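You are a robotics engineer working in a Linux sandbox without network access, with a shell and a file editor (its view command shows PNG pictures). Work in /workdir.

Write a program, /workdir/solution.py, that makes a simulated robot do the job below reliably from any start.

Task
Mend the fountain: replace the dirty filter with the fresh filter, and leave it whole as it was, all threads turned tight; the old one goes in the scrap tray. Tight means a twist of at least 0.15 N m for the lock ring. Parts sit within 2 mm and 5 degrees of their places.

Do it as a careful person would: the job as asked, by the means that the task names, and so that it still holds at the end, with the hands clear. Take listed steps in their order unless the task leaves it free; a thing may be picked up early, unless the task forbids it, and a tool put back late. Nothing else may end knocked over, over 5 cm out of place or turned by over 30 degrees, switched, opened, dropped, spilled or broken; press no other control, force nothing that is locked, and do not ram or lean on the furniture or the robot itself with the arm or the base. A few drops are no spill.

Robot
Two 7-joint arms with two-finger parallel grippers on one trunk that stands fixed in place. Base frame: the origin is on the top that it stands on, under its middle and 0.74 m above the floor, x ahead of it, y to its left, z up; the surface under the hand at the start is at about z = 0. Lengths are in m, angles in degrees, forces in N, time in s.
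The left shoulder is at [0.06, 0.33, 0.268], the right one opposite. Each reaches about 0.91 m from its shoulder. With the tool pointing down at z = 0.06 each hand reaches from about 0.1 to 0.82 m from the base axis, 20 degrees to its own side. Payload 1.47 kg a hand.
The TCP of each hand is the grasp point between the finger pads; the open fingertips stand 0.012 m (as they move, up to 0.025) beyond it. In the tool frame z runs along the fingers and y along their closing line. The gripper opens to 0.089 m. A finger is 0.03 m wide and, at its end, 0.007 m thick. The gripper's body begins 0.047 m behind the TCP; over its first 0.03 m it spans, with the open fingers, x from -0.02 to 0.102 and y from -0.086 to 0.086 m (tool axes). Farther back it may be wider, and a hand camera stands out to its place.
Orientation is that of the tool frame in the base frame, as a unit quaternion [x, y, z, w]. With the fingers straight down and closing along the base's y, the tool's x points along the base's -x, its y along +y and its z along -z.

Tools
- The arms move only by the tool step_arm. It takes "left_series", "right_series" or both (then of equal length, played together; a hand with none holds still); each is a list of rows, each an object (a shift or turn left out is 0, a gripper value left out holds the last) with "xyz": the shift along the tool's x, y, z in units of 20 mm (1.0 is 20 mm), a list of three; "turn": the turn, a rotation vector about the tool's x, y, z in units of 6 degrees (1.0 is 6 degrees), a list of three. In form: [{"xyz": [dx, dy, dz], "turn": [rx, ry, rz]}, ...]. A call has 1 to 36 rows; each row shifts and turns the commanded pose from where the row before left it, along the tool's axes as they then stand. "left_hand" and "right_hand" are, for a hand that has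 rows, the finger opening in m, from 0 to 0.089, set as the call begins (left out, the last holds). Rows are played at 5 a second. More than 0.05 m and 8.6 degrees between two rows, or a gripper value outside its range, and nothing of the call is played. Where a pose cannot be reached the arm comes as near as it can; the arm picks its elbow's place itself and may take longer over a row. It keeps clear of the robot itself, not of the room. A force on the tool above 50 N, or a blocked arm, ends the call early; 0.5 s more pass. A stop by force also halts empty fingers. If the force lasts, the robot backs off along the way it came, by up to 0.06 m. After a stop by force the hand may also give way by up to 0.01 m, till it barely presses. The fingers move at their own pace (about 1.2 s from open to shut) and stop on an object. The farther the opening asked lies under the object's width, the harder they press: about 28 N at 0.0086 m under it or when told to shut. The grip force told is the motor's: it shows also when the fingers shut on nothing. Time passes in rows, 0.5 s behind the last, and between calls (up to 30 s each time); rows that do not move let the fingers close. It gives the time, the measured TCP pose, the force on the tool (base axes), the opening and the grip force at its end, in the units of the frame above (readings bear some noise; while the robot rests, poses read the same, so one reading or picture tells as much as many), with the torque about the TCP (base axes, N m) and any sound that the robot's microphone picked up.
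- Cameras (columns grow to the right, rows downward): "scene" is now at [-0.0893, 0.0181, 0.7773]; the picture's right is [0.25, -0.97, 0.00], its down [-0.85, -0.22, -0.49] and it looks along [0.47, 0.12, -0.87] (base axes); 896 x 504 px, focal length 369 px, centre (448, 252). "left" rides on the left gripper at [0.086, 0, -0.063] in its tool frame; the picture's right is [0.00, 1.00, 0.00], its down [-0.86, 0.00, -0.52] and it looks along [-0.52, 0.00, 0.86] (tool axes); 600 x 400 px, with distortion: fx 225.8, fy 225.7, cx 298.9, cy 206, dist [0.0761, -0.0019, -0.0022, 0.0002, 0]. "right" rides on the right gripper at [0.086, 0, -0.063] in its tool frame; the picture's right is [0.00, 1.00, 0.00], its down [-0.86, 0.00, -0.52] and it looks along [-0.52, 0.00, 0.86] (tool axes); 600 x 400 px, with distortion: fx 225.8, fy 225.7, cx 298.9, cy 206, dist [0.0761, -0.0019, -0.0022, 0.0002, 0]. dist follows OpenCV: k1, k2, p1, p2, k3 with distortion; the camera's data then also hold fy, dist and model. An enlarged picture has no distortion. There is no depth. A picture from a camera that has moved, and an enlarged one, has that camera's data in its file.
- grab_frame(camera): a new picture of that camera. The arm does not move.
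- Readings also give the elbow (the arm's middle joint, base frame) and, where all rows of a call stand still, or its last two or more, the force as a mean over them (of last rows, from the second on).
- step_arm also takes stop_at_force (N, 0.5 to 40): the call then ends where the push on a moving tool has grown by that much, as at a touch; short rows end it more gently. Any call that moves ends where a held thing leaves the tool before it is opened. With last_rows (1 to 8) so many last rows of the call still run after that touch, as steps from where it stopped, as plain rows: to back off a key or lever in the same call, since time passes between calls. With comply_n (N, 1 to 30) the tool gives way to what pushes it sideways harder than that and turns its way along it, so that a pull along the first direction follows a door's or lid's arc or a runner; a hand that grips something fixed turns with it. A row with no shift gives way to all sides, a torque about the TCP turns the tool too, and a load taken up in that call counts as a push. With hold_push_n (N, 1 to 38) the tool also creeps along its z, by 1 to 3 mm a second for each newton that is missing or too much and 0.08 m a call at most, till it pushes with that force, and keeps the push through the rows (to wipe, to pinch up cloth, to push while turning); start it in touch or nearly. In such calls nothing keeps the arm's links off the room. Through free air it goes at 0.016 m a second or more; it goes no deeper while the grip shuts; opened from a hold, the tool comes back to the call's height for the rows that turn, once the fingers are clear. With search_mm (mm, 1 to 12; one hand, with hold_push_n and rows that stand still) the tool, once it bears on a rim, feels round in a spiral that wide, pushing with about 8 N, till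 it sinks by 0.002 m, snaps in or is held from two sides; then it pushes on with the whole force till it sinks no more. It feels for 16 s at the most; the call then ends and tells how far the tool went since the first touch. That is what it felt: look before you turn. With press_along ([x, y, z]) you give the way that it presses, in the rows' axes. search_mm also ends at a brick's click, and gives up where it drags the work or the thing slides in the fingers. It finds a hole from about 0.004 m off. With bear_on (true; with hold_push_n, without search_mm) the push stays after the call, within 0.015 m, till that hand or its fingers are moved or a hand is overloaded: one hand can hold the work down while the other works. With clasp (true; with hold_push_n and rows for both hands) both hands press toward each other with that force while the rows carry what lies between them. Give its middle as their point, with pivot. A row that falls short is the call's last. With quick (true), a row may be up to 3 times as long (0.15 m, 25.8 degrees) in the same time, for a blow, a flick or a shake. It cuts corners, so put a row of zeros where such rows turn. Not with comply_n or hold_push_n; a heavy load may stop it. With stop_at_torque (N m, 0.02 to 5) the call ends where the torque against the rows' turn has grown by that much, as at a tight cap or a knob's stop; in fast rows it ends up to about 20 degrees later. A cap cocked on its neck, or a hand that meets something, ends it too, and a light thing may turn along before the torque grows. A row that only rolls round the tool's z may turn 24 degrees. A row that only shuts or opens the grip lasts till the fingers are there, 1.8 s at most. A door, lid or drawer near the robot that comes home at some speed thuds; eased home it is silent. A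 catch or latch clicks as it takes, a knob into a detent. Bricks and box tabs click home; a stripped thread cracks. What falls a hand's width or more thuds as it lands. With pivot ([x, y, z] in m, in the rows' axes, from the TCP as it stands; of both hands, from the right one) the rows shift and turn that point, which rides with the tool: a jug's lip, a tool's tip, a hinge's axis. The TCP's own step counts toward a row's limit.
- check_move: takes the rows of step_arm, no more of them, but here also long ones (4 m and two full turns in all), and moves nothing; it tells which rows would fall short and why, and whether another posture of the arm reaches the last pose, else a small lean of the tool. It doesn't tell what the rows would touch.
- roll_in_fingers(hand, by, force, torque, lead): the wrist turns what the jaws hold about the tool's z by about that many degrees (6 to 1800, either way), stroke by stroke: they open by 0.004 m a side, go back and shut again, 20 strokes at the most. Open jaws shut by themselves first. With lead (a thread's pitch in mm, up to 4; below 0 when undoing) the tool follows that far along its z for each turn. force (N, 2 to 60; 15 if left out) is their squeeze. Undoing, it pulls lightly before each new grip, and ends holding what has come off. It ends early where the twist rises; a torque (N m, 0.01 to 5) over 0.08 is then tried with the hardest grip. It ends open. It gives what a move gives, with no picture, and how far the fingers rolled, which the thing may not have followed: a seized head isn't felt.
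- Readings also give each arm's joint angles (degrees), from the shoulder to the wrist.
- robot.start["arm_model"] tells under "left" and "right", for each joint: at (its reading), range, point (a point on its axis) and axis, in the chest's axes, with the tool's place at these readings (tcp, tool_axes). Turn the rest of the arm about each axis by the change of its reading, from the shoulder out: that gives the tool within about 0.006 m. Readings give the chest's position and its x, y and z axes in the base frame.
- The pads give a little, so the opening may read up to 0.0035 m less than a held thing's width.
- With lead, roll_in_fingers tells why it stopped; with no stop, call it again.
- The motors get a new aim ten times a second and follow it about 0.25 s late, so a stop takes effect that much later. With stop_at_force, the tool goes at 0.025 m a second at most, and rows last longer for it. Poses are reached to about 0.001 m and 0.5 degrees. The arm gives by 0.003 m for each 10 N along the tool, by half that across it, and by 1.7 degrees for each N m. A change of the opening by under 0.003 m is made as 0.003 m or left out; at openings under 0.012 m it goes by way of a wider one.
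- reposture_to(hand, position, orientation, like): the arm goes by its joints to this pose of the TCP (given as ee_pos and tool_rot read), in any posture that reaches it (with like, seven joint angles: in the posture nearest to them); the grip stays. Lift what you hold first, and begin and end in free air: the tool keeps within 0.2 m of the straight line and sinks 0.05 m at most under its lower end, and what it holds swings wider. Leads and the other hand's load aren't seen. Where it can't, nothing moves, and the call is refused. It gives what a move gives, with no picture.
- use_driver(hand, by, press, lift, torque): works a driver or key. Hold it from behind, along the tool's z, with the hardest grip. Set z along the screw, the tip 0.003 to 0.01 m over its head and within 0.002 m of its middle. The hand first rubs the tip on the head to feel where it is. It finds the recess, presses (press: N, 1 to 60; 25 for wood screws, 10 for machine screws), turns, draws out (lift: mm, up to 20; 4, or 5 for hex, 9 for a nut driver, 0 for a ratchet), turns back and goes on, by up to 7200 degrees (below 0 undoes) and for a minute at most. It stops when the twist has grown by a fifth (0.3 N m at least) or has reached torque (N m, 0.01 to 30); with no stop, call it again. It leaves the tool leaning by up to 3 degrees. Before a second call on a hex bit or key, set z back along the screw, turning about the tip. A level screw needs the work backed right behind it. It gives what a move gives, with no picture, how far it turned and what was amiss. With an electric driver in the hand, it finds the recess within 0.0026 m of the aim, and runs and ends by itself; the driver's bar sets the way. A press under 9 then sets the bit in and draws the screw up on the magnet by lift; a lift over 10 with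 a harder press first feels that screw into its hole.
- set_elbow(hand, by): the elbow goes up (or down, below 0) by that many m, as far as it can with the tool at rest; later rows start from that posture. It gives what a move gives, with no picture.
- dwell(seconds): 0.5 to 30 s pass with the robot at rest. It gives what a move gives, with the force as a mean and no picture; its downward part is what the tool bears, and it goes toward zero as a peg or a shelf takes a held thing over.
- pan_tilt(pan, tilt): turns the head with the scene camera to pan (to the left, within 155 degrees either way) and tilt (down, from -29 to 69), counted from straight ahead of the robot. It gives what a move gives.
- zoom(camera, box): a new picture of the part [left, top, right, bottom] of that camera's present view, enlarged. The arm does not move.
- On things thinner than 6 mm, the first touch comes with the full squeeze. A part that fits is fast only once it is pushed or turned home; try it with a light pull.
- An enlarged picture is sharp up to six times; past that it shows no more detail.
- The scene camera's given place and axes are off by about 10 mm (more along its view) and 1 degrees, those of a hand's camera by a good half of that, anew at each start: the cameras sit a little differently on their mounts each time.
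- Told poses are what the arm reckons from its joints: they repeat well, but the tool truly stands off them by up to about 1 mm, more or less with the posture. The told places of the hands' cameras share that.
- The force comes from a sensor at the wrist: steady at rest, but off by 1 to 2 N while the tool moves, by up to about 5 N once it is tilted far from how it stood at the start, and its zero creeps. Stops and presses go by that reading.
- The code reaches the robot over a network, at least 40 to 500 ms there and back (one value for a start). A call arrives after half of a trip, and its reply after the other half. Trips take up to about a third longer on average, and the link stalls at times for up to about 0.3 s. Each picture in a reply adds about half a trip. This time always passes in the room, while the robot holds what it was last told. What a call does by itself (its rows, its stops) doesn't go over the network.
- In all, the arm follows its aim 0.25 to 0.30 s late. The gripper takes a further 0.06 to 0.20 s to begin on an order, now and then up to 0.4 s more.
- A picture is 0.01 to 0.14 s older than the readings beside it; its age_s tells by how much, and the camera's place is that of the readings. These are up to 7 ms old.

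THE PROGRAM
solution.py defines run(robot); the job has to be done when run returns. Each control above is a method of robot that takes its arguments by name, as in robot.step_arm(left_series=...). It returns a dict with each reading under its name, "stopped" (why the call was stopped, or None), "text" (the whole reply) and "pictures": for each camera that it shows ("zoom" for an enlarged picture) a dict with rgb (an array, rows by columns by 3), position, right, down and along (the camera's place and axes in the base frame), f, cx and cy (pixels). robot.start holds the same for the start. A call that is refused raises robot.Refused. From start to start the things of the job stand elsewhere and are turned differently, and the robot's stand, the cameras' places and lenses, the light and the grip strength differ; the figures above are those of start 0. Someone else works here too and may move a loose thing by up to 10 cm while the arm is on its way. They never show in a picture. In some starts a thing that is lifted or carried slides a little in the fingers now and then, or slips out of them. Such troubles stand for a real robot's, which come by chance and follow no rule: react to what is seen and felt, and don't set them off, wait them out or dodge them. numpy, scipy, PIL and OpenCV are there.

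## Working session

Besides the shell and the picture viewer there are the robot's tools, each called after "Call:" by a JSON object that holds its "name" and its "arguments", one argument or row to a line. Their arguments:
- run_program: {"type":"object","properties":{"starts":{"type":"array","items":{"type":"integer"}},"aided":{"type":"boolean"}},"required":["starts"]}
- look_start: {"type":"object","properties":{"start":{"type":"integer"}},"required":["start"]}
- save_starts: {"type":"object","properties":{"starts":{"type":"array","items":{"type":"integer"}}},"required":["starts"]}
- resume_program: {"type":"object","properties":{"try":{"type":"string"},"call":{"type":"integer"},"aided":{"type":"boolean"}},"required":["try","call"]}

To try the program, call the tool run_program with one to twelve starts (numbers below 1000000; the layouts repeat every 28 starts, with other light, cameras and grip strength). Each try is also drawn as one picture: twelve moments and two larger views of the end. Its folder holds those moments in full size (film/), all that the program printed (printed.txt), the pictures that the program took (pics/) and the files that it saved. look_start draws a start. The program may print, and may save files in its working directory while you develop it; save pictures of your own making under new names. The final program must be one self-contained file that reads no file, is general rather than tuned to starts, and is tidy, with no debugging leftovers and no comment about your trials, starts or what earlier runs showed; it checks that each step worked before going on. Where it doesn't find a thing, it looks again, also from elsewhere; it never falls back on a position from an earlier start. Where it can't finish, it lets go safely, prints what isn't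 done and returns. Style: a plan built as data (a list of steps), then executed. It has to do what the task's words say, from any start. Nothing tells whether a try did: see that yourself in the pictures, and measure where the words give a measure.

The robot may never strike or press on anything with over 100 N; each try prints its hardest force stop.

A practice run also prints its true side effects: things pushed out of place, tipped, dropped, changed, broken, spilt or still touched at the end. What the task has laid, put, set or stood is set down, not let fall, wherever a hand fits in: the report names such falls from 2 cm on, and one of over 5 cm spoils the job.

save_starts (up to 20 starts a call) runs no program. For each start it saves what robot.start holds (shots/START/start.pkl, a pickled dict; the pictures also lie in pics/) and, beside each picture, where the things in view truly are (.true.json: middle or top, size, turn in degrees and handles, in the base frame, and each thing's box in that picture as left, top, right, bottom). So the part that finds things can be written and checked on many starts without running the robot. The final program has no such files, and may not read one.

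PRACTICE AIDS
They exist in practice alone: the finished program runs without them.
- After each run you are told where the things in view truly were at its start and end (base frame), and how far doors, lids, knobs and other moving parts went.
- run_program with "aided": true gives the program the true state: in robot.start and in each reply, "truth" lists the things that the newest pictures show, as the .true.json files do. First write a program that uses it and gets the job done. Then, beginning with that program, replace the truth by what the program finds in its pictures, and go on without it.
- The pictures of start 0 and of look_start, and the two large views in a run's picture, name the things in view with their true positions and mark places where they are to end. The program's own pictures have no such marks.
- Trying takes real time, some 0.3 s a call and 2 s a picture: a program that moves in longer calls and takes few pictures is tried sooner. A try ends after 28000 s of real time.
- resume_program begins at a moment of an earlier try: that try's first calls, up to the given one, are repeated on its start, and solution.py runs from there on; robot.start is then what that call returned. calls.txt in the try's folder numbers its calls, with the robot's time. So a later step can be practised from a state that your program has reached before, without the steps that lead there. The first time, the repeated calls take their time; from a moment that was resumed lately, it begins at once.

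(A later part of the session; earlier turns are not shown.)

```bash
cd /workdir && cat src/i_job.py
```

```text
# ---------------------------------------------------------------- the job

TWIST = 0.25            # N m; the lock ring is tight from 0.15 on
STROKE = 120            # of the wrist on the lock ring
ON_RIM = 1.8            # the fountain's tilt from which on it stands on a filter's rim
ON_HUB = 6              # and on its hub
PUSHES = (20, 28, 36)   # N; tried one after the other on the nozzle cap


class Job:
    def __init__(self, robot):
        self.rig, self.room = Rig(robot), Room()
        left, right = self.arms = Arm(self.rig, self.room, "left", 1), Arm(self.rig, self.room, "right", -1)
        left.other, right.other = right, left
        self.watch = Watch(self.rig, self.room, self.arms)

    # Taking

    def approach(self, thing, options, lift, opening):
        """Bring a hand over the first tool pose of the options that it can get to. Gives that option."""
        for arm, tool in options:
            arm.other.stand_by()
            if arm.travel(lift @ tool, opening, then=[tool]):
                return arm, tool
        raise Trouble(f"no hand can get at the {thing.name}")

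    def reach_for(self, thing, places, grips):
        """Bring an open hand over a thing and look at it. Gives the arm and the tool pose that holds the thing."""
        for _ in range(4):
            if self.room.pose_of(thing) is None:
                self.watch.search(thing)
            guess = self.room.pose_of(thing)
            options = holds(self.arms, thing, guess, grips, places)
            arm, tool = self.approach(thing, options, rise(self.room, thing, guess), thing.width + GAPE)
            if thing in self.room.stack:
                self.watch.measure_on_post(arm, thing)
                self.room.turns.setdefault(thing.seat, yaw_of(self.room.stack[thing]))
            elif not self.watch.measure(arm.camera, thing, guess):
                self.watch.search(thing, arm)
                continue
            tools = self.room.pose_of(thing) @ grips
            return arm, tools[np.argmax(tools[:, :3, 1] @ tool[:3, 1])]
        raise Trouble(f"the {thing.name} does not stay where it is seen")

    def seize(self, arm, thing, tool):
        behind = tool @ shift(z=-0.04)
        arm.settle(shift(z=arm.aim[2, 3] - behind[2, 3]) @ behind)
        if arm.feel(tool, force=5.0) and arm.pose[2, 3] > tool[2, 3] + 0.003:
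            raise Trouble(f"something is in the way of the {thing.name}")
        if apart(arm.pose, tool) > 0.001:
            arm.settle(tool)
        arm.set_fingers(0.0)
        LOG("  seized", arm.opening, ((arm.pose - tool)[:3, 3] * 1000).round(1), arm.read("contact_force"))  #DEV
        if abs(arm.opening - thing.width) > 0.004:
            raise Trouble(f"the fingers missed the {thing.name}")
        arm.load, arm.grip = thing, inverse(self.room.pose_of(thing)) @ arm.pose

    def pick_up(self, thing, places):
        """Take a thing from the post or the table, with a hand that can bring it to one of the places."""
        for arm in self.arms:
            if arm.load is thing:
                return arm
        if thing is CAP and CAP in self.room.stack:
            self.pry_cap()
        arm, tool = self.reach_for(thing, places, thing.grips())
        top = (rise(self.room, thing, self.room.pose_of(thing)) @ tool)[2, 3]
        self.seize(arm, thing, tool)
        if thing is RING and RING in self.room.stack:
            self.unscrew(arm, tool)
        if arm.feel(shift(z=top - arm.aim[2, 3]) @ arm.aim, force=11.0):
            raise Trouble(f"the {thing.name} does not come free")
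        self.room.stack.pop(thing, None)
        self.room.poses.pop(thing, None)
        arm.other.stand_by()
        return arm

    def pry_cap(self):
        """Lever the cap loose, with one corner of the fingertips holding it and the other bearing on the petals."""
        arm, tool = self.reach_for(PETALS, self.room.seat(PETALS), PRYING)
        arm.set_fingers(CAP.width + 0.01)
        arm.settle(shift(z=arm.aim[2, 3] - tool[2, 3]) @ tool)
        if not arm.feel(tool, beyond=0.005, force=2.0) or arm.pose[2, 3] > tool[2, 3] + 0.003:
            raise Trouble("the petals are not felt where they are seen")
        arm.set_fingers(0.0)
        start, pops = arm.aim, self.rig.heard.count("pop")
        pivot = carry(start, (-0.015, 0, SHUT_TIP)) + (0, 0, 0.02)
        for angle in (3, 6, 9, 12, 15):
            arm.play(strides([arm.aim, about(pivot, turn(*angle * start[:3, 1])) @ start], 0.0015, 1.0))
            if self.rig.heard.count("pop") > pops:
                break
        LOG("  pried", angle, arm.opening, ((start - tool)[:3, 3] * 1000).round(1))  #DEV
        arm.play(strides([arm.aim, start], 0.0015, 1.5))
        arm.set_fingers(CAP.width + GAPE)
        arm.back_off(0.05)

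    def screw(self, arm, tool, way, **options):
        """Turn the lock ring in strokes about the tool pose. Gives the reason why they stopped."""
        for _ in range(16):
            arm.set_fingers(RING.width + 0.012)
            arm.move([shift(z=arm.aim[2, 3] - tool[2, 3]) @ tool @ turn(z=-way * STROKE / 2)])
            arm.settle(shift(*(tool - arm.aim)[:2, 3]) @ arm.aim)
            reply = arm.call("roll_in_fingers", hand=arm.name, by=way * STROKE, lead=way * PITCH, **options)
            if reply["stopped"]:
                LOG("  rolled", _, reply["stopped"], reply.get("fingers rolled"), ((arm.pose - tool)[:3, 3] * 1000).round(1))  #DEV
                return reply["stopped"]
        return ""

    def unscrew(self, arm, tool):
        if "come off" not in self.screw(arm, tool, -1):
            raise Trouble("the lock ring does not come off")
        arm.set_fingers(0.0)

    # Getting the fountain off a thing

    def wheel_fountain(self):
        """Lift the fountain's raised edge on the fingers and push it ahead like a barrow."""
        arm, tool = self.approach(BASIN, wheelings(self.room, self.arms), shift(z=0.12), FORK)
        ahead = level(tool[:3, 2])
        if arm.feel(tool) or not arm.feel(shift(*0.015 * ahead) @ tool, beyond=0.03, force=3.0):
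            raise Trouble("the fountain's edge is not felt where it is seen")
        LOG("  edge", (arm.pose - tool)[:3, 3] @ ahead)  #DEV
        ways = 0.024 * ahead, WHEELED * level(self.room.poses[BASIN][:3, 2])
        arm.move([shift(*way + (0, 0, 0.018)) @ arm.aim for way in ways], pace=0.002)
        arm.feel(shift(z=-0.026) @ arm.aim, force=16.0)
        arm.feel(shift(*-0.035 * ahead) @ arm.aim, force=16.0)
        arm.back_off(0.2)
        self.watch.search_fountain(arm)

    def draw_out(self, thing):
        """Drag a thing from under the fountain's raised edge, tipped so that the fountain slides off it."""
        basin = self.room.poses[BASIN]
        self.room.poses[thing] = shift(*-0.115 * level(basin[:3, 2])) @ upright(basin, self.room.table)
        self.room.explain(thing)
        arm, tool = self.reach_for(thing, self.room.spots(thing), thing.grips())
        self.seize(arm, thing, tool)
        way = [shift(*-out * level(tool[:3, 2]) + (0, 0, up)) @ arm.aim
               for out, up in ((0, 0), (0, 0.016), (0.06, 0.016), (0.065, 0.001))]
        arm.play(strides(way, 0.002), stop_at_force=20)
        self.room.poses[thing] = upright(arm.load_pose, self.room.table)
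        self.let_go(arm)
        arm.back_off(0.12)
        self.watch.search_fountain(arm)

    # Putting

    def bring(self, arm, places):
        """Carry the load to above the easiest of the places. Gives the pose that it is to have there."""
        arm.other.stand_by()
        for _, tool, pose in varied(placings(arm, arm.load, arm.grip, places)):
            if arm.travel(rise(self.room, arm.load, pose) @ tool, then=[tool]):
                return pose
        raise Trouble(f"no way is free for the {arm.load.name}")

    def let_go(self, arm):
        thing, pose, arm.load = arm.load, arm.load_pose, None
        arm.set_fingers(thing.width + GAPE)
        arm.move([rise(self.room, thing, pose) @ arm.aim], pace=0.012)

    def set_down(self, arm, pose):
        thing = arm.load
        self.watch.measure_load(arm)
        arm.move([shift(z=0.035) @ pose @ arm.grip], pace=0.012)
        touched = arm.feel(pose @ arm.grip, beyond=0.008, force=3.0)
        LOG("  set down", touched, ((arm.load_pose - pose)[:3, 3] * 1000).round(1), pose[:3, 3])  #DEV
        if not touched or arm.load_pose[2, 3] > pose[2, 3] + 0.005:
            raise Trouble(f"the {thing.name} does not come to rest where it should")
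        self.let_go(arm)
        if not self.watch.measure(arm.camera, thing, pose):
            raise Trouble(f"the {thing.name} is not seen where it was put")

    def lower(self, arm, rest):
        """Slide the load down the post to just above a height, feeling for the way where it catches."""
        for _ in range(5):
            caught = arm.feel(shift(z=rest + 0.002 - arm.load_pose[2, 3]) @ arm.aim)
            LOG("  lowered", caught, round((arm.load_pose[2, 3] - rest) * 1000, 1), arm.read("contact_force"))  #DEV
            if caught:
                self.watch.measure_load(arm)
            if arm.load_pose[2, 3] < rest + 0.004:
                return
            arm.play([arm.aim] * 3, hold_push_n=3, search_mm=4, press_along=(-arm.aim[2, :3]).tolist())
        raise Trouble(f"the {arm.load.name} does not go down the post")

    # The steps of the plan

    def survey(self):
        self.watch.survey()

    def calibrate(self):
        self.watch.calibrate()

    def free(self, thing):
        if tilt_of(self.room.poses[BASIN]) > ON_HUB:
            self.wheel_fountain()
        if ON_HUB > tilt_of(self.room.poses[BASIN]) > ON_RIM:
            self.draw_out(thing)
        if tilt_of(self.room.poses[BASIN]) > ON_RIM:
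            raise Trouble("the fountain does not stand level")
        self.room.poses[BASIN] = upright(self.room.poses[BASIN], self.room.table)

    def find(self, thing):
        if thing not in self.room.poses:
            self.watch.find(thing)

    def take_off(self, thing):
        if thing not in self.room.stack and all(arm.load is not thing for arm in self.arms):
            return self.watch.search(thing)
        places = parking(self.room, self.arms, thing)
        arm = self.pick_up(thing, places)
        self.set_down(arm, self.bring(arm, places))

    def scrap(self, thing):
        arm = self.pick_up(thing, self.room.in_tray())
        self.bring(arm, self.room.in_tray())
        if not self.watch.measure(arm.camera, TRAY, self.room.poses[TRAY]):
            self.watch.search(TRAY, arm)
        self.set_down(arm, self.bring(arm, self.room.in_tray()))

    def put_on(self, thing):
        """String a thing on the post, turned as it was at first."""
        arm = self.pick_up(thing, self.room.seat(thing))
        seat = inverse(self.room.poses[BASIN]) @ self.bring(arm, self.room.seat(thing)) @ shift(z=PROUD.get(thing, 0))
        view = self.watch.measure_load(arm, self.watch.fountain_outline(0.0))
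        if thing is not DISH:
            self.watch.measure_fountain(view)
        pose = self.room.poses[BASIN] @ seat
        arm.settle(shift(z=POST_TIP + 0.008 - seat[2, 3]) @ pose @ arm.grip)
        self.lower(arm, pose[2, 3])
        self.let_go(arm)
        self.room.stack[thing] = seat
        if self.watch.measure_on_post(arm, thing) > PROUD.get(thing, 0) + 0.0025:
            raise Trouble(f"the {thing.name} stands proud of its seat")
        if thing.period and abs(wrap(yaw_of(self.room.stack[thing]) - yaw_of(seat), thing.period)) > 4:
            raise Trouble(f"the {thing.name} is not turned as it was")

    def tighten(self, thing):
        arm, tool = self.reach_for(thing, self.room.seat(thing), thing.grips())
        self.seize(arm, thing, tool)
        stopped = self.screw(arm, tool, 1, torque=TWIST)
        self.let_go(arm)
        self.room.stack[thing] = shift(z=thing.seat)
        if self.watch.measure_on_post(arm, thing) > 0.0015 or "torque asked for" not in stopped:
            raise Trouble(f"the {thing.name} is not tight on its seat")

    def press_home(self, thing):
        arm, tool = self.reach_for(thing, self.room.seat(thing), thing.grips())
        top = shift(z=self.room.pose_of(thing)[2, 3] + thing.height + SHUT_TIP - tool[2, 3]) @ tool
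        arm.set_fingers(0.0)
        arm.settle(shift(z=0.01) @ top)
        for force in PUSHES:
            arm.feel(shift(z=min(top[2, 3] - arm.aim[2, 3], -0.001)) @ arm.aim, beyond=0.025, force=force)
            LOG("  pressed", force, self.rig.heard, ((arm.pose - top)[:3, 3] * 1000).round(1), arm.read("contact_force"), self.rig.readings["stopped"])  #DEV
            if self.rig.heard.rfind("snap") > self.rig.heard.rfind("pop"):
                break
        else:
            raise Trouble(f"the {thing.name} does not snap home")
        arm.back_off(0.03)
        arm.set_fingers(thing.width + GAPE)
        self.room.stack[thing] = shift(z=thing.seat)
        if self.watch.measure_on_post(arm, thing) > 0.002:
            raise Trouble(f"the {thing.name} stands proud of its seat")

    def withdraw(self):
        for arm in self.arms:
            arm.stand_by()

    # Getting out of trouble

    def recover(self):
        """Take the hands up and away from the work. Only a thing that has come free stays in the fingers."""
        for arm in self.arms:
            arm.camera.wide()  #DEV
            if arm.load and self.room.pose_of(arm.load) is not None:
                arm.load = None
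            height = self.room.table + (0.25 if BASIN in self.room.under(arm.pose) else 0.12) - arm.pose[2, 3]
            if height > 0:
                if not arm.load and arm.opening > 0.003:
                    arm.set_fingers(min(arm.opening + 0.012, WIDE_OPEN))
                arm.back_off(height)

    def attempt(self, step):
        """Do a step, and try it again where it goes wrong. Tells whether it is done."""
        for _ in range(ATTEMPTS):
            try:
                step.action(self, *step.things)
                return True
            except Trouble as trouble:
                print(f"{step.title}: {trouble}")
                LOG("TROUBLE", f"[{PROXY.n}]", trouble, self.rig.heard)  #DEV
                with suppress(Trouble):
                    self.recover()
        return False

    def give_up(self):
        """Set down what the hands hold, and take them clear."""
        for arm in self.arms:
            with suppress(Trouble):
                if arm.load:
                    self.set_down(arm, self.bring(arm, self.room.spots(arm.load)))
        with suppress(Trouble):
            self.withdraw()


# ---------------------------------------------------------------- the plan

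class Step(NamedTuple):
    title: str
    action: Callable
    things: list = []


ATTEMPTS = 4
PLAN = [
    Step("survey the table", Job.survey),
    Step("calibrate the cameras", Job.calibrate),
    Step("find the scrap tray", Job.find, [TRAY]),
    Step("free the fresh filter if the fountain stands on it", Job.free, [FRESH_FILTER]),
    Step("find the fresh filter", Job.find, [FRESH_FILTER]),
    Step("pull off the nozzle cap", Job.take_off, [CAP]),
    Step("take off the petal ring", Job.take_off, [PETALS]),
    Step("take off the flower stem", Job.take_off, [STEM]),
    Step("unscrew the lock ring", Job.take_off, [RING]),
    Step("take off the drinking dish", Job.take_off, [DISH]),
    Step("put the dirty filter in the scrap tray", Job.scrap, [DIRTY_FILTER]),
    Step("put in the fresh filter", Job.put_on, [FRESH_FILTER]),
    Step("put back the drinking dish", Job.put_on, [DISH]),
    Step("put back the lock ring", Job.put_on, [RING]),
    Step("tighten the lock ring", Job.tighten, [RING]),
    Step("put back the flower stem", Job.put_on, [STEM]),
    Step("put back the petal ring", Job.put_on, [PETALS]),
    Step("put back the nozzle cap", Job.put_on, [CAP]),
    Step("press the nozzle cap home", Job.press_home, [CAP]),
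    Step("take the hands clear", Job.withdraw),
]


def run(robot):
    job = Job(robot)
    for index, step in enumerate(PLAN):
        STEP(job, index)  #DEV
        if not job.attempt(step):
            job.give_up()
            print("Not done:", "; ".join(step.title for step in PLAN[index:]))
            return
    print("The fountain is whole again with the fresh filter, and the dirty one lies in the scrap tray.")
```

```bash
cd /workdir && cat src/a_base.py src/b_shapes.py src/c_things.py
```

```text
"""Replace the filter of the flower fountain.

The parts are strung on the post of the basin. They are taken off from the top down and
parked on the table, the filters are swapped, and the parts go back in reverse order.
Lengths are in m, angles in degrees, and poses are 4 x 4 matrices in the base frame.
"""
from contextlib import suppress
from copy import copy
from dataclasses import dataclass, replace
from itertools import chain, islice, product, repeat
from operator import itemgetter
from typing import Callable, NamedTuple

import cv2
import numpy as np
from scipy import ndimage
from scipy.optimize import least_squares
from scipy.spatial.transform import Rotation

first_of = itemgetter(0)


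class Trouble(Exception):
    """A step did not work out."""


# ---------------------------------------------------------------- geometry

def shift(x=0.0, y=0.0, z=0.0):
    pose = np.eye(4)
    pose[:3, 3] = x, y, z
    return pose


def turn(x=0.0, y=0.0, z=0.0):
    """The turn by a rotation vector."""
    pose = np.eye(4)
    pose[:3, :3] = cv2.Rodrigues(np.radians([x, y, z]))[0]
    return pose


def inverse(pose):
    return np.linalg.inv(pose)


def carry(pose, points):
    return np.asarray(points) @ pose[:3, :3].T + pose[:3, 3]


def turn_of(pose):
    return Rotation.from_matrix(pose[:3, :3]).as_rotvec(degrees=True)


def nudged(pose, change):
    """The pose after a shift (mm) and a turn in its own axes."""
    return pose @ shift(*np.asarray(change[:3]) / 1000) @ turn(*change[3:])


def length(vectors):
    return np.linalg.norm(vectors, axis=-1)


def unit(vectors):
    return vectors / np.maximum(length(vectors), 1e-12)[..., None]


def level(vector):
    """The level direction of a vector."""
    return unit(vector * (1, 1, 0))


def wrap(angle, period=360):
    return (angle + period / 2) % period - period / 2


def bearing(vectors):
    return np.degrees(np.arctan2(vectors[..., 1], vectors[..., 0]))


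def around(radius, angles, z=0.0):
    angles = np.radians(angles)
    return np.stack(np.broadcast_arrays(radius * np.cos(angles), radius * np.sin(angles), z), -1)


def tilt_of(pose):
    return np.degrees(np.arccos(np.clip(pose[2, 2], -1, 1)))


def yaw_of(poses):
    return np.degrees(np.arctan2(poses[..., 1, 0] - poses[..., 0, 1], poses[..., 0, 0] + poses[..., 1, 1]))


def upright(pose, z):
    """The pose set upright at a height."""
    return shift(*pose[:2, 3], z) @ turn(z=yaw_of(pose))


def apart(first, second):
    """The level distance between poses."""
    return length((first - second)[..., :2, 3])


def pointing(heading, lean=0.0):
    """The tool pointing down with its camera looking along the heading, leaning to the camera's side."""
    return turn(z=heading) @ turn(y=180 - lean)


def heading_of(tools):
    return yaw_of(tools @ turn(y=180))


def turns(step, period=360):
    return np.array([turn(z=angle) for angle in range(0, period, step)])


def about(point, change):
    """The same turn, but about a point."""
    return shift(*point) @ change @ shift(*-point)


def strides(poses, pace, degrees=7.0):
    """Poses at most a pace apart along straight ways through the given ones, without the first."""
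    path = []
    for start, end in zip(poses, poses[1:]):
        change = inverse(start) @ end
        way, twist = change[:3, 3], turn_of(change)
        count = int(max(length(way) / pace, length(twist) / degrees)) + 1
        path += [start @ shift(*way * share) @ turn(*twist * share) for share in np.arange(1, count + 1) / count]
    return path


# ---------------------------------------------------------------- shapes
# A shape has edges (points with their directions), faces (points on its upper side),
# and tells which points it hides from an eye.

def line(start, end, step=0.0015):
    count = max(2, int(length(end - start) / step))
    return start + np.outer((np.arange(count) + 0.5) / count, end - start), np.tile(unit(end - start), (count, 1))


def circle(radius, z):
    angles = np.linspace(0, 360, int(500 * radius ** 0.55), endpoint=False)
    return around(radius, angles, z), around(1, angles + 90)


def through_slab(start, way, low, high):
    way = np.where(np.abs(way) < 1e-9, 1e-9, way)
    first, second = (low - start) / way, (high - start) / way
    return np.minimum(first, second), np.maximum(first, second)


def through_circle(start, way, radius):
    square = (way[:, :2] ** 2).sum(1) + 1e-12
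    middle = -(start[:, :2] * way[:, :2]).sum(1) / square
    half = np.sqrt((middle ** 2 - ((start[:, :2] ** 2).sum(1) - radius ** 2) / square).clip(0))
    return middle - half, middle + half


class Drum:
    """An upright cylinder or tube in mm. Shown names its visible edges; "back" is the top's far half."""

    def __init__(self, radius, foot, top, shown="foot top side bore", bore=0.0):
        self.radius, self.foot, self.top, self.bore = np.array([radius, foot, top, bore]) / 1000
        self.has_sides = "side" in shown
        circles = {"foot": (self.radius, self.foot), "top": (self.radius, self.top),
                   "back": (self.radius, self.top), "bore": (self.bore, self.top), "exit": (self.bore, self.foot)}
        self.circles = {name: circle(*circles[name]) for name in shown.split() if name in circles}
        self.faces = circle((self.radius + self.bore) / 2 * (top > foot), self.top)[0][::3]

    def edges(self, eye):
        for name, (points, ways) in self.circles.items():
            kept = (np.cross(ways, eye - points)[:, 2] > 0) | (name != "back")
            yield points[kept], ways[kept]
        if self.has_sides and length(eye[:2]) > 1.2 * self.radius:
            spread = np.degrees(np.arccos(self.radius / length(eye[:2])))
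            for angle in bearing(eye) + np.array([spread, -spread]):
                yield line(*around(self.radius, angle, np.array([self.foot, self.top])))

    def hides(self, points, eye, skin=0.0003):
        if self.top == self.foot:
            return np.zeros(len(points), bool)
        way = eye - points
        walls = through_circle(points, way, self.radius - skin)
        ends = through_slab(points[:, 2], way[:, 2], self.foot + skin, self.top - skin)
        enter, leave = np.maximum(walls[0], ends[0]).clip(0), np.minimum(walls[1], ends[1])
        hole = through_circle(points, way, self.bore + skin if self.bore else 0.0)
        return (enter < leave) & ~((hole[0] <= enter) & (leave <= hole[1]))


class Block:
    """A box between two corners in mm, which shows the top edges along its x."""

    def __init__(self, first, second):
        self.first, self.second = np.array([first, second]) / 1000
        self.faces = np.zeros((0, 3))

    def edges(self, eye):
        (left, near, _), (right, far, top) = self.first, self.second
        return [line(np.array([left, y, top]), np.array([right, y, top]), step=0.004) for y in (near, far)]

    def hides(self, points, eye):
        enter, leave = through_slab(points, unit(eye - points), self.first, self.second)
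        return enter.max(1).clip(0.001) < leave.min(1)


class Group:
    """Shapes that stand together in a frame."""

    def __init__(self, shapes, frame=np.eye(4)):
        self.shapes, self.frame, self.unframe = shapes, frame, inverse(frame)
        self.faces = carry(frame, np.concatenate([shape.faces for shape in shapes]))

    def edges(self, eye):
        eye = carry(self.unframe, eye)
        for shape in self.shapes:
            for points, ways in shape.edges(eye):
                yield carry(self.frame, points), ways @ self.frame[:3, :3].T

    def hides(self, points, eye):
        points, eye = carry(self.unframe, points), carry(self.unframe, eye)
        return np.any([shape.hides(points, eye) for shape in self.shapes], 0)


def wreath(shape, count, out=0.0, squeeze=1.0):
    """Copies of a shape round the axis, so many mm out, narrowed by the squeeze."""
    frame = shift(x=out / 1000) @ np.diag([1, squeeze, 1, 1])
    return Group([Group([shape], turn(z=360 * index / count) @ frame) for index in range(count)])


def fingers(opening):
    """The fingers in the tool frame."""
    inner = 500 * opening
    tip = np.sqrt(55 ** 2 - (inner - 9) ** 2) - 30.5
    return wreath(Group([Block((-16, inner - 1, -60), (16, inner + thickness, tip - back))
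                         for thickness, back in ((8, -1), (18, 14), (45, 40))]), 2)


# ---------------------------------------------------------------- the things of the job

# Ranges of log(red / green), of log(green / blue) and of green.
YELLOW = ((-0.1, 0.5), (0.8, 9.0), (50, 999))
PINK = ((0.12, 0.8), (-0.6, -0.03), (40, 999))
GREEN = ((-2.0, -0.2), (0.2, 3.0), (25, 999))
OLIVE = ((-0.08, 0.19), (-0.04, 0.9), (25, 235))
WHITE = ((-0.14, 0.12), (-0.14, 0.14), (105, 999))
GREY = ((-0.25, 0.1), (-0.3, 0.08), (20, 190))
DARK = ((-0.25, 0.1), (-0.3, 0.08), (15, 125))
PALE = ((-0.7, 0.1), (-0.4, 0.1), (60, 999))
WOOD = ((0.13, 0.58), (0.0, 0.55), (20, 190))
CLAY = ((0.62, 2.0), (0.1, 1.5), (15, 190))


@dataclass(frozen=True, eq=False)
class Thing:
    """A thing with its origin in the middle of its foot."""
    name: str
    shape: Group
    colour: tuple
    radius: float
    height: float
    patch: float            # radius of the disc that its colour fills
    period: int = 0         # the turn after which it looks the same; 0 if it is round
    seat: float = 0.0       # height of its foot in the fountain
    width: float = 0.0      # of the hub that it is held by
    hold: float = 0.0       # height at which the pads hold it
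    lean: float = 0.0       # of the tool, so that the post passes behind the hand
    flats: range = range(0, 360, 15)    # the headings at which the pads lie well on the hub
    tilts: tuple = (10, 22)             # at which it may come to lie after a fall
    floor: float = 0.0                  # height at which other things can lie in it

    def grips(self, pose=np.eye(4)):
        """The tool's poses in the thing's frame. If it has tipped over, they let the hand turn it up by a quarter."""
        if tilt_of(pose) < 45:
            height, lean, pad, angles = self.hold, self.lean, (0.0002 * self.lean, 0, 0.018), self.flats
        elif tilt_of(pose) < 135:
            height, lean, pad, angles = min(self.height, 0.02), -75, (0, 0, 0.02), [bearing(pose[2])]
        else:
            height, lean, pad, angles = 0.003, -165, (-0.005, 0, 0.02), (72, 252) if self.period else self.flats
        return np.array([shift(z=height) @ pointing(angle, lean) @ inverse(shift(*pad)) for angle in angles])

    def middle(self, pose):
        return carry(pose, (0, 0, self.height / 2))

    def lying(self, tip):
        """The pose in which it lies over the origin of a level top when it is tipped by a turn."""
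        points = np.vstack([points for points, _ in self.shape.edges(np.array([0.0, 0.0, 1.0]))] + [np.zeros(3)])
        return shift(*-self.middle(tip)[:2], -carry(tip, points)[:, 2].min()) @ tip


TUMBLES = (90, 160, 180)
CAP = Thing("nozzle cap", Group([
    Drum(12, 0, 10, "foot back side exit", bore=6.2), Drum(10.3, 10, 13, "back"), Drum(1.75, 16.2, 16.2, "top"),
]), YELLOW, radius=0.012, height=0.016, patch=0.012, seat=0.152, width=0.024, hold=0.010, tilts=TUMBLES)
PETALS = Thing("petal ring", Group([
    Drum(12.8, 0, 14, "top side bore", bore=6.4), wreath(Drum(15.6, 0, 1.7, "foot back"), 6, out=27, squeeze=0.66),
]), PINK, radius=0.043, height=0.014, patch=0.034, period=60, seat=0.137, width=0.026, hold=0.012)
STEM = Thing("flower stem", Group([
    Drum(10.7, 0, 30, "foot top side bore exit", bore=6.4),
    wreath(Drum(15, 10.2, 12, "foot back"), 2, out=26, squeeze=0.575),
]), GREEN, radius=0.042, height=0.030, patch=0.016, period=180, seat=0.107, width=0.021, hold=0.023,
    flats=range(0, 360, 36), tilts=TUMBLES)
RING = Thing("lock ring", Group([
    Drum(16.6, 3, 14, bore=9), Drum(12, 0, 3, "foot exit", bore=9),
]), GREY, radius=0.017, height=0.014, patch=0.017, seat=0.093, width=0.0335, hold=0.010, tilts=TUMBLES)
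DISH = Thing("drinking dish", Group([
    Drum(88, 5.6, 12.1, "foot back", bore=85), Drum(86, 5.6, 8.1, "", bore=9.5), Drum(19.7, 8.1, 23, bore=9.5),
    wreath(Drum(2.7, 8.1, 8.1, "top"), 12, out=66),
]), WHITE, radius=0.088, height=0.023, patch=0.088, period=30, seat=0.070, width=0.040, hold=0.019, lean=30,
    flats=range(15, 360, 30), floor=0.008)
FRESH_FILTER = Thing("fresh filter", Group([
    Drum(55, 0, 9, "foot top bore", bore=51.5), Drum(52, 0, 7, "", bore=9), Drum(17, 7, 22, bore=9),
    wreath(Block((19, -1.5, 7), (50, 1.5, 9)), 6),
]), WHITE, radius=0.055, height=0.022, patch=0.055, period=60, seat=0.052, width=0.034, hold=0.019, lean=30,
    flats=range(15, 360, 30), floor=0.008)
DIRTY_FILTER = replace(FRESH_FILTER, name="dirty filter", colour=OLIVE)
POST = Group([Drum(7.7, 52, 90, "side"), Drum(8.5, 90, 100, ""), Drum(6, 100, 158, "side back"),
              Drum(4.8, 158, 160, "top")])
BASIN = Thing("fountain", Group([
    Drum(86.2, 20, 74.5, "back bore", bore=80), Drum(82, 52, 59, "bore", bore=56.5), POST,
]), PALE, radius=0.088, height=0.075, patch=0.088, period=60, floor=0.055)
TRAY = Thing("scrap tray", Group([
    Drum(80, 0, 4, "", bore=50), wreath(Block((-72, 82, 0), (72, 85, 22)), 4),
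]), DARK, radius=0.11, height=0.022, patch=0.09, period=90, floor=0.004)
FLOWER = replace(PETALS, shape=Group([PETALS.shape, Group([CAP.shape], shift(z=CAP.seat - PETALS.seat))]))
BRIM = replace(DISH, colour=PALE, period=0)

STACK = [DIRTY_FILTER, DISH, RING, STEM, PETALS, CAP]
POST_TIP = 0.160
BASIN_FOOT = 0.073
PITCH = 2                               # of the lock ring's thread, in mm
PROUD = {RING: 0.006, CAP: 0.001}       # how far above their seats these rest until they are fastened
```

```bash
cd /workdir && cat src/d_vision.py src/e_room.py
```

```text
# ---------------------------------------------------------------- seeing

# How far a fit may stray from its guess: shifts in mm and turns, in the base axes.
FREE = (10, 10, 10, 8, 8, 20)
LYING = (10, 10, 1, 0.5, 0.5, 20)
FALLEN = (10, 10, 2, 8, 8, 20)
STRUNG = (0.7, 0.7, 3, 2, 2, 20)
CENTRED = (1, 1, 0.01, 0.01, 0.01, 0.01)
HELD = (0.5, 0.5, 0.5, 0.7, 0.7, 2)
SLID = (2, 2, 2, 4, 4, 4)


def told_pose(picture):
    pose = np.eye(4)
    pose[:3] = np.transpose([picture[key] for key in ("right", "down", "along", "position")])
    return pose


def lens_of(picture):
    matrix = np.array([[picture["f"], 0, picture["cx"]], [0, picture["f"], picture["cy"]], [0, 0, 1]])
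    return matrix, np.array(picture.get("dist", np.zeros(5)), float)


class View:
    """An undistorted picture with its camera's pose, its edges, and the shapes that block it."""

    def __init__(self, picture, camera, blockers):
        self.focal, self.centre = picture["f"], np.array([picture["cx"], picture["cy"]])
        self.told, self.camera, self.blockers = told_pose(picture), camera, blockers
        self.rgb = cv2.GaussianBlur(cv2.undistort(picture["rgb"], *lens_of(picture)).astype(np.float32), (0, 0), 1.0)
        slope = (cv2.Scharr(self.rgb, -1, 1, 0) + 1j * cv2.Scharr(self.rgb, -1, 0, 1)) / 32
        self.power, self.grain = (np.abs(slope) ** 2).sum(2), (slope ** 2).sum(2)
        self.noise = max(6 * np.median(self.power), 4.0)

    @property
    def pose(self):
        return self.told @ self.camera.error

    @property
    def eye(self):
        return self.pose[:3, 3]

    def behind(self, shape, pose):
        view = copy(self)
        view.blockers = self.blockers + [Group([shape], pose)]
        return view

    def past_load(self):
        arm = self.camera.arm
        return self.behind(arm.load.shape, arm.load_pose) if arm and arm.load else self

    def project(self, points):
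        local = (points - self.eye) @ self.pose[:3, :3]
        return self.centre + self.focal * local[..., :2] / local[..., 2:].clip(1e-3)

    def shows(self, points):
        pixels = self.project(points)
        seen = ((pixels > 3) & (pixels < np.array(self.rgb.shape[1::-1]) - 4)).all(1)
        for blocker in self.blockers:
            seen &= ~blocker.hides(points, self.eye)
        return seen

    def mask(self, colour):
        red, green, blue = np.moveaxis(self.rgb + 4, 2, 0)
        measures = np.log(red / green), np.log(green / blue), green
        return np.all([(low < value) & (value < high) for value, (low, high) in zip(measures, colour)], 0)

    def bare_table(self):
        """The pixels in wide, plain stretches of wood."""
        wood = ndimage.binary_erosion(ndimage.binary_closing(self.mask(WOOD)), iterations=2)
        wood &= ~ndimage.maximum_filter(ndimage.binary_opening(self.mask(CLAY), iterations=2), 15)
        stretch = ndimage.label(ndimage.binary_erosion(wood & (self.power < (0.065 * self.rgb[..., 1]) ** 2)))[0]
        wide = (stretch > 0) & (np.bincount(stretch.ravel())[stretch] > 1000)
        return wood & ndimage.binary_closing(wide, iterations=5)

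    def edges(self, shape, pose):
        """The points and directions of a shape's visible edges."""
        points, ways = map(np.concatenate, zip(*Group([shape], pose).edges(self.eye)))
        seen = self.behind(shape, pose).shows(points)
        return points[seen], ways[seen]

    def across(self, points, ways):
        """The pixels of edge points, and the directions across their edges."""
        pixels = self.project(points)
        return pixels, unit(self.project(points + 1e-4 * ways) - pixels)[..., ::-1] * (1, -1)

    def match(self, pixels, normals, width):
        """How far the picture's nearest edge lies from each pixel, and how clear it is."""
        steps = np.linspace(-2.5, 2.5, 21) * width
        grain = sample(self.grain, pixels[:, None] + steps[:, None] * normals[:, None])
        strength = (grain * (normals @ (1, -1j))[:, None] ** 2).real.clip(0)
        weight = (strength if width < 2 else np.sqrt(strength * self.noise)) * np.exp(-0.5 * (steps / width) ** 2)
        peak = weight.max(1)
        return weight ** 2 @ steps / ((weight ** 2).sum(1) + 1e-9), peak / (peak + self.noise)

    def refine(self, shape, pose, slack, widths=(0.002, 0.001, 0.0005, 0.0003)):
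        """Pull a shape's edges onto the picture's. Gives the share of them that match, and the pose."""
        moved = np.zeros(6)
        stiffness = np.array([*np.array(slack[:3]) / 1000, *np.radians(slack[3:])]) ** -2.0
        for width in widths:
            points, ways = self.edges(shape, pose)
            if len(points) < 20:
                return 0.0, pose
            reach = max(1.2, width * self.focal / length(points.mean(0) - self.eye))
            for _ in range(5):
                pixels, normals = self.across(points, ways)
                gap, trust = self.match(pixels, normals, reach)
                by_shift = ((self.project(points + 1e-5 * np.eye(3)[:, None]) - pixels) * normals).sum(2).T / 1e-5
                slope = np.hstack([by_shift, np.cross(points - pose[:3, 3], by_shift)])
                weighted = slope.T * trust / (reach ** 2 + 2 * gap ** 2) / 10
                step = np.linalg.solve(weighted @ slope + np.diag(stiffness), weighted @ gap - moved * stiffness)
                change = shift(*step[:3]) @ about(pose[:3, 3], turn(*np.degrees(step[3:])))
                moved, pose, points, ways = moved + step, change @ pose, carry(change, points), ways @ change[:3, :3].T
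        grain = sample(self.grain, pixels) * (normals @ (1, -1j)) ** 2
        return float(np.mean(trust * (np.abs(gap) < reach) * (np.abs(np.angle(grain)) < 0.6))), pose

    def fit(self, shape, guesses, offsets, slack, step=0.002):
        """The best fit of a shape, from each of the guesses shifted by each of the offsets."""
        blur = max(0.8, 0.5 * step * self.focal / length(guesses[0][:3, 3] - self.eye))
        field = ndimage.gaussian_filter(self.grain / (self.power + self.noise), blur)
        rough = []
        for guess in guesses:
            points, ways = self.edges(shape, guess)
            if len(points) >= 20:
                stride = len(points) // 150 + 1
                pixels, normals = self.across(points[::stride] + offsets[:, None], ways[::stride])
                scores = (sample(field, pixels) * (normals @ (1, -1j)) ** 2).real.mean(1)
                rough.append((scores.max(), shift(*offsets[scores.argmax()]) @ guess))
        fits = [self.refine(shape, pose, slack) for _, pose in sorted(rough, key=first_of)[-3:]]
        return max(fits, key=first_of, default=(0.0, guesses[0]))

    def has_colour(self, thing, pose):
        points = carry(pose, thing.shape.faces)
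        pixels = self.project(points[self.shows(points)])
        return len(pixels) < 4 or sample(self.mask(thing.colour) * 1.0, pixels).mean() > 0.5

    def patches(self, thing, z):
        """Places at a height where the thing's colour fills a patch of its size, the likeliest first."""
        cells = ground(0.004, z)
        mask = sample(self.mask(thing.colour) * 1.0, self.project(cells))
        inner, outer = thing.patch / 0.004, 1.2 * thing.patch / 0.004 + 3
        out = length(np.moveaxis(np.indices((2 * int(outer) + 1,) * 2), 0, 2) - int(outer))
        disc, border = out <= inner, (out > 1.1 * inner + 1) & (out <= outer)
        score = cv2.filter2D(mask, -1, disc / disc.sum() - border / border.sum())
        while score.max() > 0.35:
            spot = cells[np.unravel_index(score.argmax(), score.shape)]
            if self.shows(spot + circle(thing.radius, 0)[0]).mean() > 0.65:
                yield spot
            score[length(cells - spot) < thing.patch + 0.02] = 0


def sample(image, pixels):
    return ndimage.map_coordinates(image, [pixels[..., 1], pixels[..., 0]], order=1)


def ground(step, z=0.0):
    """A grid of points over all that the arms can reach."""
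    x, y = np.mgrid[-0.3:0.85:step, -0.95:0.95:step]
    return np.stack([x, y, np.full_like(x, z)], -1)


def spread(reach, step=0.002, axes=np.eye(3)[:2]):
    """Offsets that fill a disc in the plane of two axes."""
    marks = step * np.arange(-round(reach / step), round(reach / step) + 1)
    return np.array([pair for pair in product(marks, marks) if np.hypot(*pair) <= reach + step / 2]) @ axes


def spins(thing, pose):
    """The pose at all the turns about its axis that look different."""
    return pose @ turns(5 if thing.radius > 0.05 else 10, thing.period or 1)


class Camera:
    def __init__(self, rig, name, arm=None):
        picture = rig.robot.start["pictures"][name]
        self.rig, self.name, self.arm = rig, name, arm
        self.lens, self.size = lens_of(picture), np.array(picture["rgb"].shape[1::-1])
        self.mount = inverse(self.carrier) @ told_pose(picture)
        self.error = np.eye(4)

    @property
    def carrier(self):
        return self.arm.pose if self.arm else np.eye(4)

    def view(self, picture):
        blockers = [Group([fingers(self.arm.opening)], self.arm.pose)] if self.arm else []
        return View(picture, self, blockers)

    def wide(self):
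        return self.view(self.rig.call("grab_frame", camera=self.name)["pictures"][self.name])

    def close_up(self, points):
        """An enlarged view that takes in the points."""
        local = carry(inverse(self.carrier @ self.mount @ self.error), points)
        rays = (local / local[:, 2:].clip(0.01)).clip((-1.5, -1.5, 1), (1.5, 1.5, 1))
        pixels = cv2.projectPoints(rays, np.zeros(3), np.zeros(3), *self.lens)[0][:, 0].clip(0, self.size)
        half = self.size / 2 * np.clip((np.ptp(pixels, axis=0) / self.size).max(), 1 / 6, 1)
        middle = ((pixels.min(0) + pixels.max(0)) / 2).clip(half, self.size - half)
        box = np.concatenate([middle - half, middle + half]).round().tolist()
        return self.view(self.rig.call("zoom", camera=self.name, box=box)["pictures"]["zoom"])


# ---------------------------------------------------------------- the room

SHOULDER = np.array([0.06, 0.33, 0.268])
ROBOT_PILLARS = [(0.0, 0.0, 0.055, 0.8), (0.06, 0.33, 0.06, 0.45), (0.06, -0.33, 0.06, 0.45)]
TALLEST = 0.28
LAYER = 0.02


class Place(NamedTuple):
    """A pose for a thing, which may be turned by multiples of the period, or freely if that is 0."""
    pose: np.ndarray
    period: int = 0
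    cost: float = 0.0


class Room:
    """Where the things of the job are, and how high everything else on the table may reach."""

    def __init__(self):
        self.table = 0.0
        self.poses = {}
        self.stack = {thing: shift(z=thing.seat) for thing in STACK}
        self.turns = {}         # how the part on each seat was turned before it was taken off
        self.fallen = set()     # the things that have not been stood upright since they slipped
        self.cells = ground(0.01)
        self.heights = np.full(self.cells.shape[:2], TALLEST)
        self.distances = None

    def pose_of(self, thing):
        return self.poses[BASIN] @ self.stack[thing] if thing in self.stack else self.poses.get(thing)

    def forget(self, thing):
        self.stack.pop(thing, None)
        self.poses.pop(thing, None)

    def lose(self, thing, pose):
        """Note that a thing fell from a pose. If that was at the post, it is looked for there first."""
        self.forget(thing)
        self.fallen.add(thing)
        if apart(pose, self.poses[BASIN]) < 0.03:
            self.stack[thing] = shift(z=thing.seat + PROUD.get(thing, 0))

    def fountain(self, things=None):
        """The shape of the parts that are on the post, in the basin's frame."""
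        base = POST if DISH in self.stack else BASIN.shape
        return Group([base] + [Group([thing.shape], seat) for thing, seat in self.stack.items()
                               if things is None or thing in things])

    def carve(self, view):
        """Nothing stands where a view sees through to the bare table."""
        bare = view.bare_table() * 1.0
        for z in np.arange(0, TALLEST, LAYER):
            clear = sample(bare, view.project(self.cells + (0, 0, self.table + z))) > 0.9
            self.heights[clear] = self.heights[clear].clip(max=z)
        self.distances = None

    def trim(self):
        """Along and just beyond the table's edges a hand may pass, but nothing is to be put down."""
        stretches = ndimage.label(self.heights == 0)[0]
        widest = stretches == 1 + np.bincount(stretches.ravel())[1:].argmax()
        corners = cv2.boxPoints(cv2.minAreaRect(np.argwhere(widest.T))).round().astype(np.int32)
        inside = ndimage.binary_erosion(cv2.fillConvexPoly(widest * 1.0, corners, 1), np.ones((3, 3)), iterations=4)
        self.heights[~inside & (ndimage.distance_transform_edt(~inside, sampling=0.01) < 0.22)] = LAYER
        self.distances = None

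    def explain(self, thing):
        """Take a thing that has been found out of the unknown heights."""
        self.heights[length(self.cells[..., :2] - self.poses[thing][:2, 3]) < thing.radius + 0.035] = 0
        self.distances = None

    def pillars(self):
        """The known things as upright cylinders: x, y, radius and top."""
        for thing in [*self.poses, *self.stack] if BASIN in self.poses else []:
            x, y, z = thing.middle(self.pose_of(thing))
            yield thing, (x, y, thing.radius, z + thing.height / 2)
            if thing is BASIN:
                yield POST, (x, y, 0.012, self.table + POST_TIP)

    def clutter_gaps(self, points):
        """How far points are from all that is not part of the job."""
        if self.distances is None:
            free = np.arange(0.0, 0.5, LAYER) > np.where(self.heights > 0, self.heights + 0.001, -1)[..., None]
            self.distances = ndimage.distance_transform_edt(free, sampling=(0.01, 0.01, LAYER))
        index = (points - self.cells[0, 0] - (0, 0, self.table)) / (0.01, 0.01, LAYER)
        return ndimage.map_coordinates(self.distances, np.moveaxis(index, -1, 0), order=1, mode="nearest")

    def gaps(self, points, ignored=()):
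        """How far points are from all that stands on the table."""
        gaps = self.clutter_gaps(points)
        for x, y, radius, top in ROBOT_PILLARS + [pillar for thing, pillar in self.pillars() if thing not in ignored]:
            beside, above = length(points[..., :2] - (x, y)) - radius, points[..., 2] - top
            gaps = np.minimum(gaps, np.where((beside > 0) & (above > 0), np.hypot(beside, above),
                                             np.maximum(beside, above)))
        return gaps

    def under(self, pose):
        """The things that a pose lies in or over."""
        return [thing for thing, (x, y, radius, _) in self.pillars() if length(pose[:2, 3] - (x, y)) < radius]

    def floor(self, thing, spot):
        """The place below a spot at which a thing comes to lie."""
        heights = [self.pose_of(other)[2, 3] + other.floor for other in self.under(shift(*spot))
                   if other not in (thing, POST) and other.floor]
        return shift(*spot[:2], max(heights, default=self.table))

    def spots(self, thing, kept=()):
        """Free places on the table for a thing, away from those kept for the dish."""
        poses = np.array([shift(x, y, self.table) for x, y, _ in self.cells[::3, ::3].reshape(-1, 3)])
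        gaps = [self.gaps(poses[:, :3, 3], [thing])] + [apart(poses, pose) - DISH.radius for pose in kept]
        costs = 5 * apart(poses, self.poses[BASIN]) + crowding(np.min(gaps, 0) - thing.radius - 0.01, 0.045)
        costs += sum(crowding(apart(poses, shift(x, y)) - 0.12, 0.16) for x, y, *_ in ROBOT_PILLARS)
        return [Place(poses[index], 0, costs[index]) for index in np.argsort(costs)[:150]]

    def seat(self, thing):
        """A part's place on the post, turned as it was at first and lined up with the dish's holes."""
        spin, holes = self.turns.get(thing.seat, 0.0), self.turns.get(DISH.seat, 0.0)
        spin -= wrap(spin - holes, DISH.period)
        return [Place(self.poses[BASIN] @ shift(z=thing.seat) @ turn(z=spin), thing.period)]

    def in_tray(self):
        return [Place(self.poses[TRAY] @ shift(z=TRAY.floor))]


def crowding(gaps, wish):
    """A cost that grows as gaps get narrower than wished."""
    return np.where(gaps > 0, 3 * (1 - gaps / wish).clip(0) ** 2, np.inf)
```

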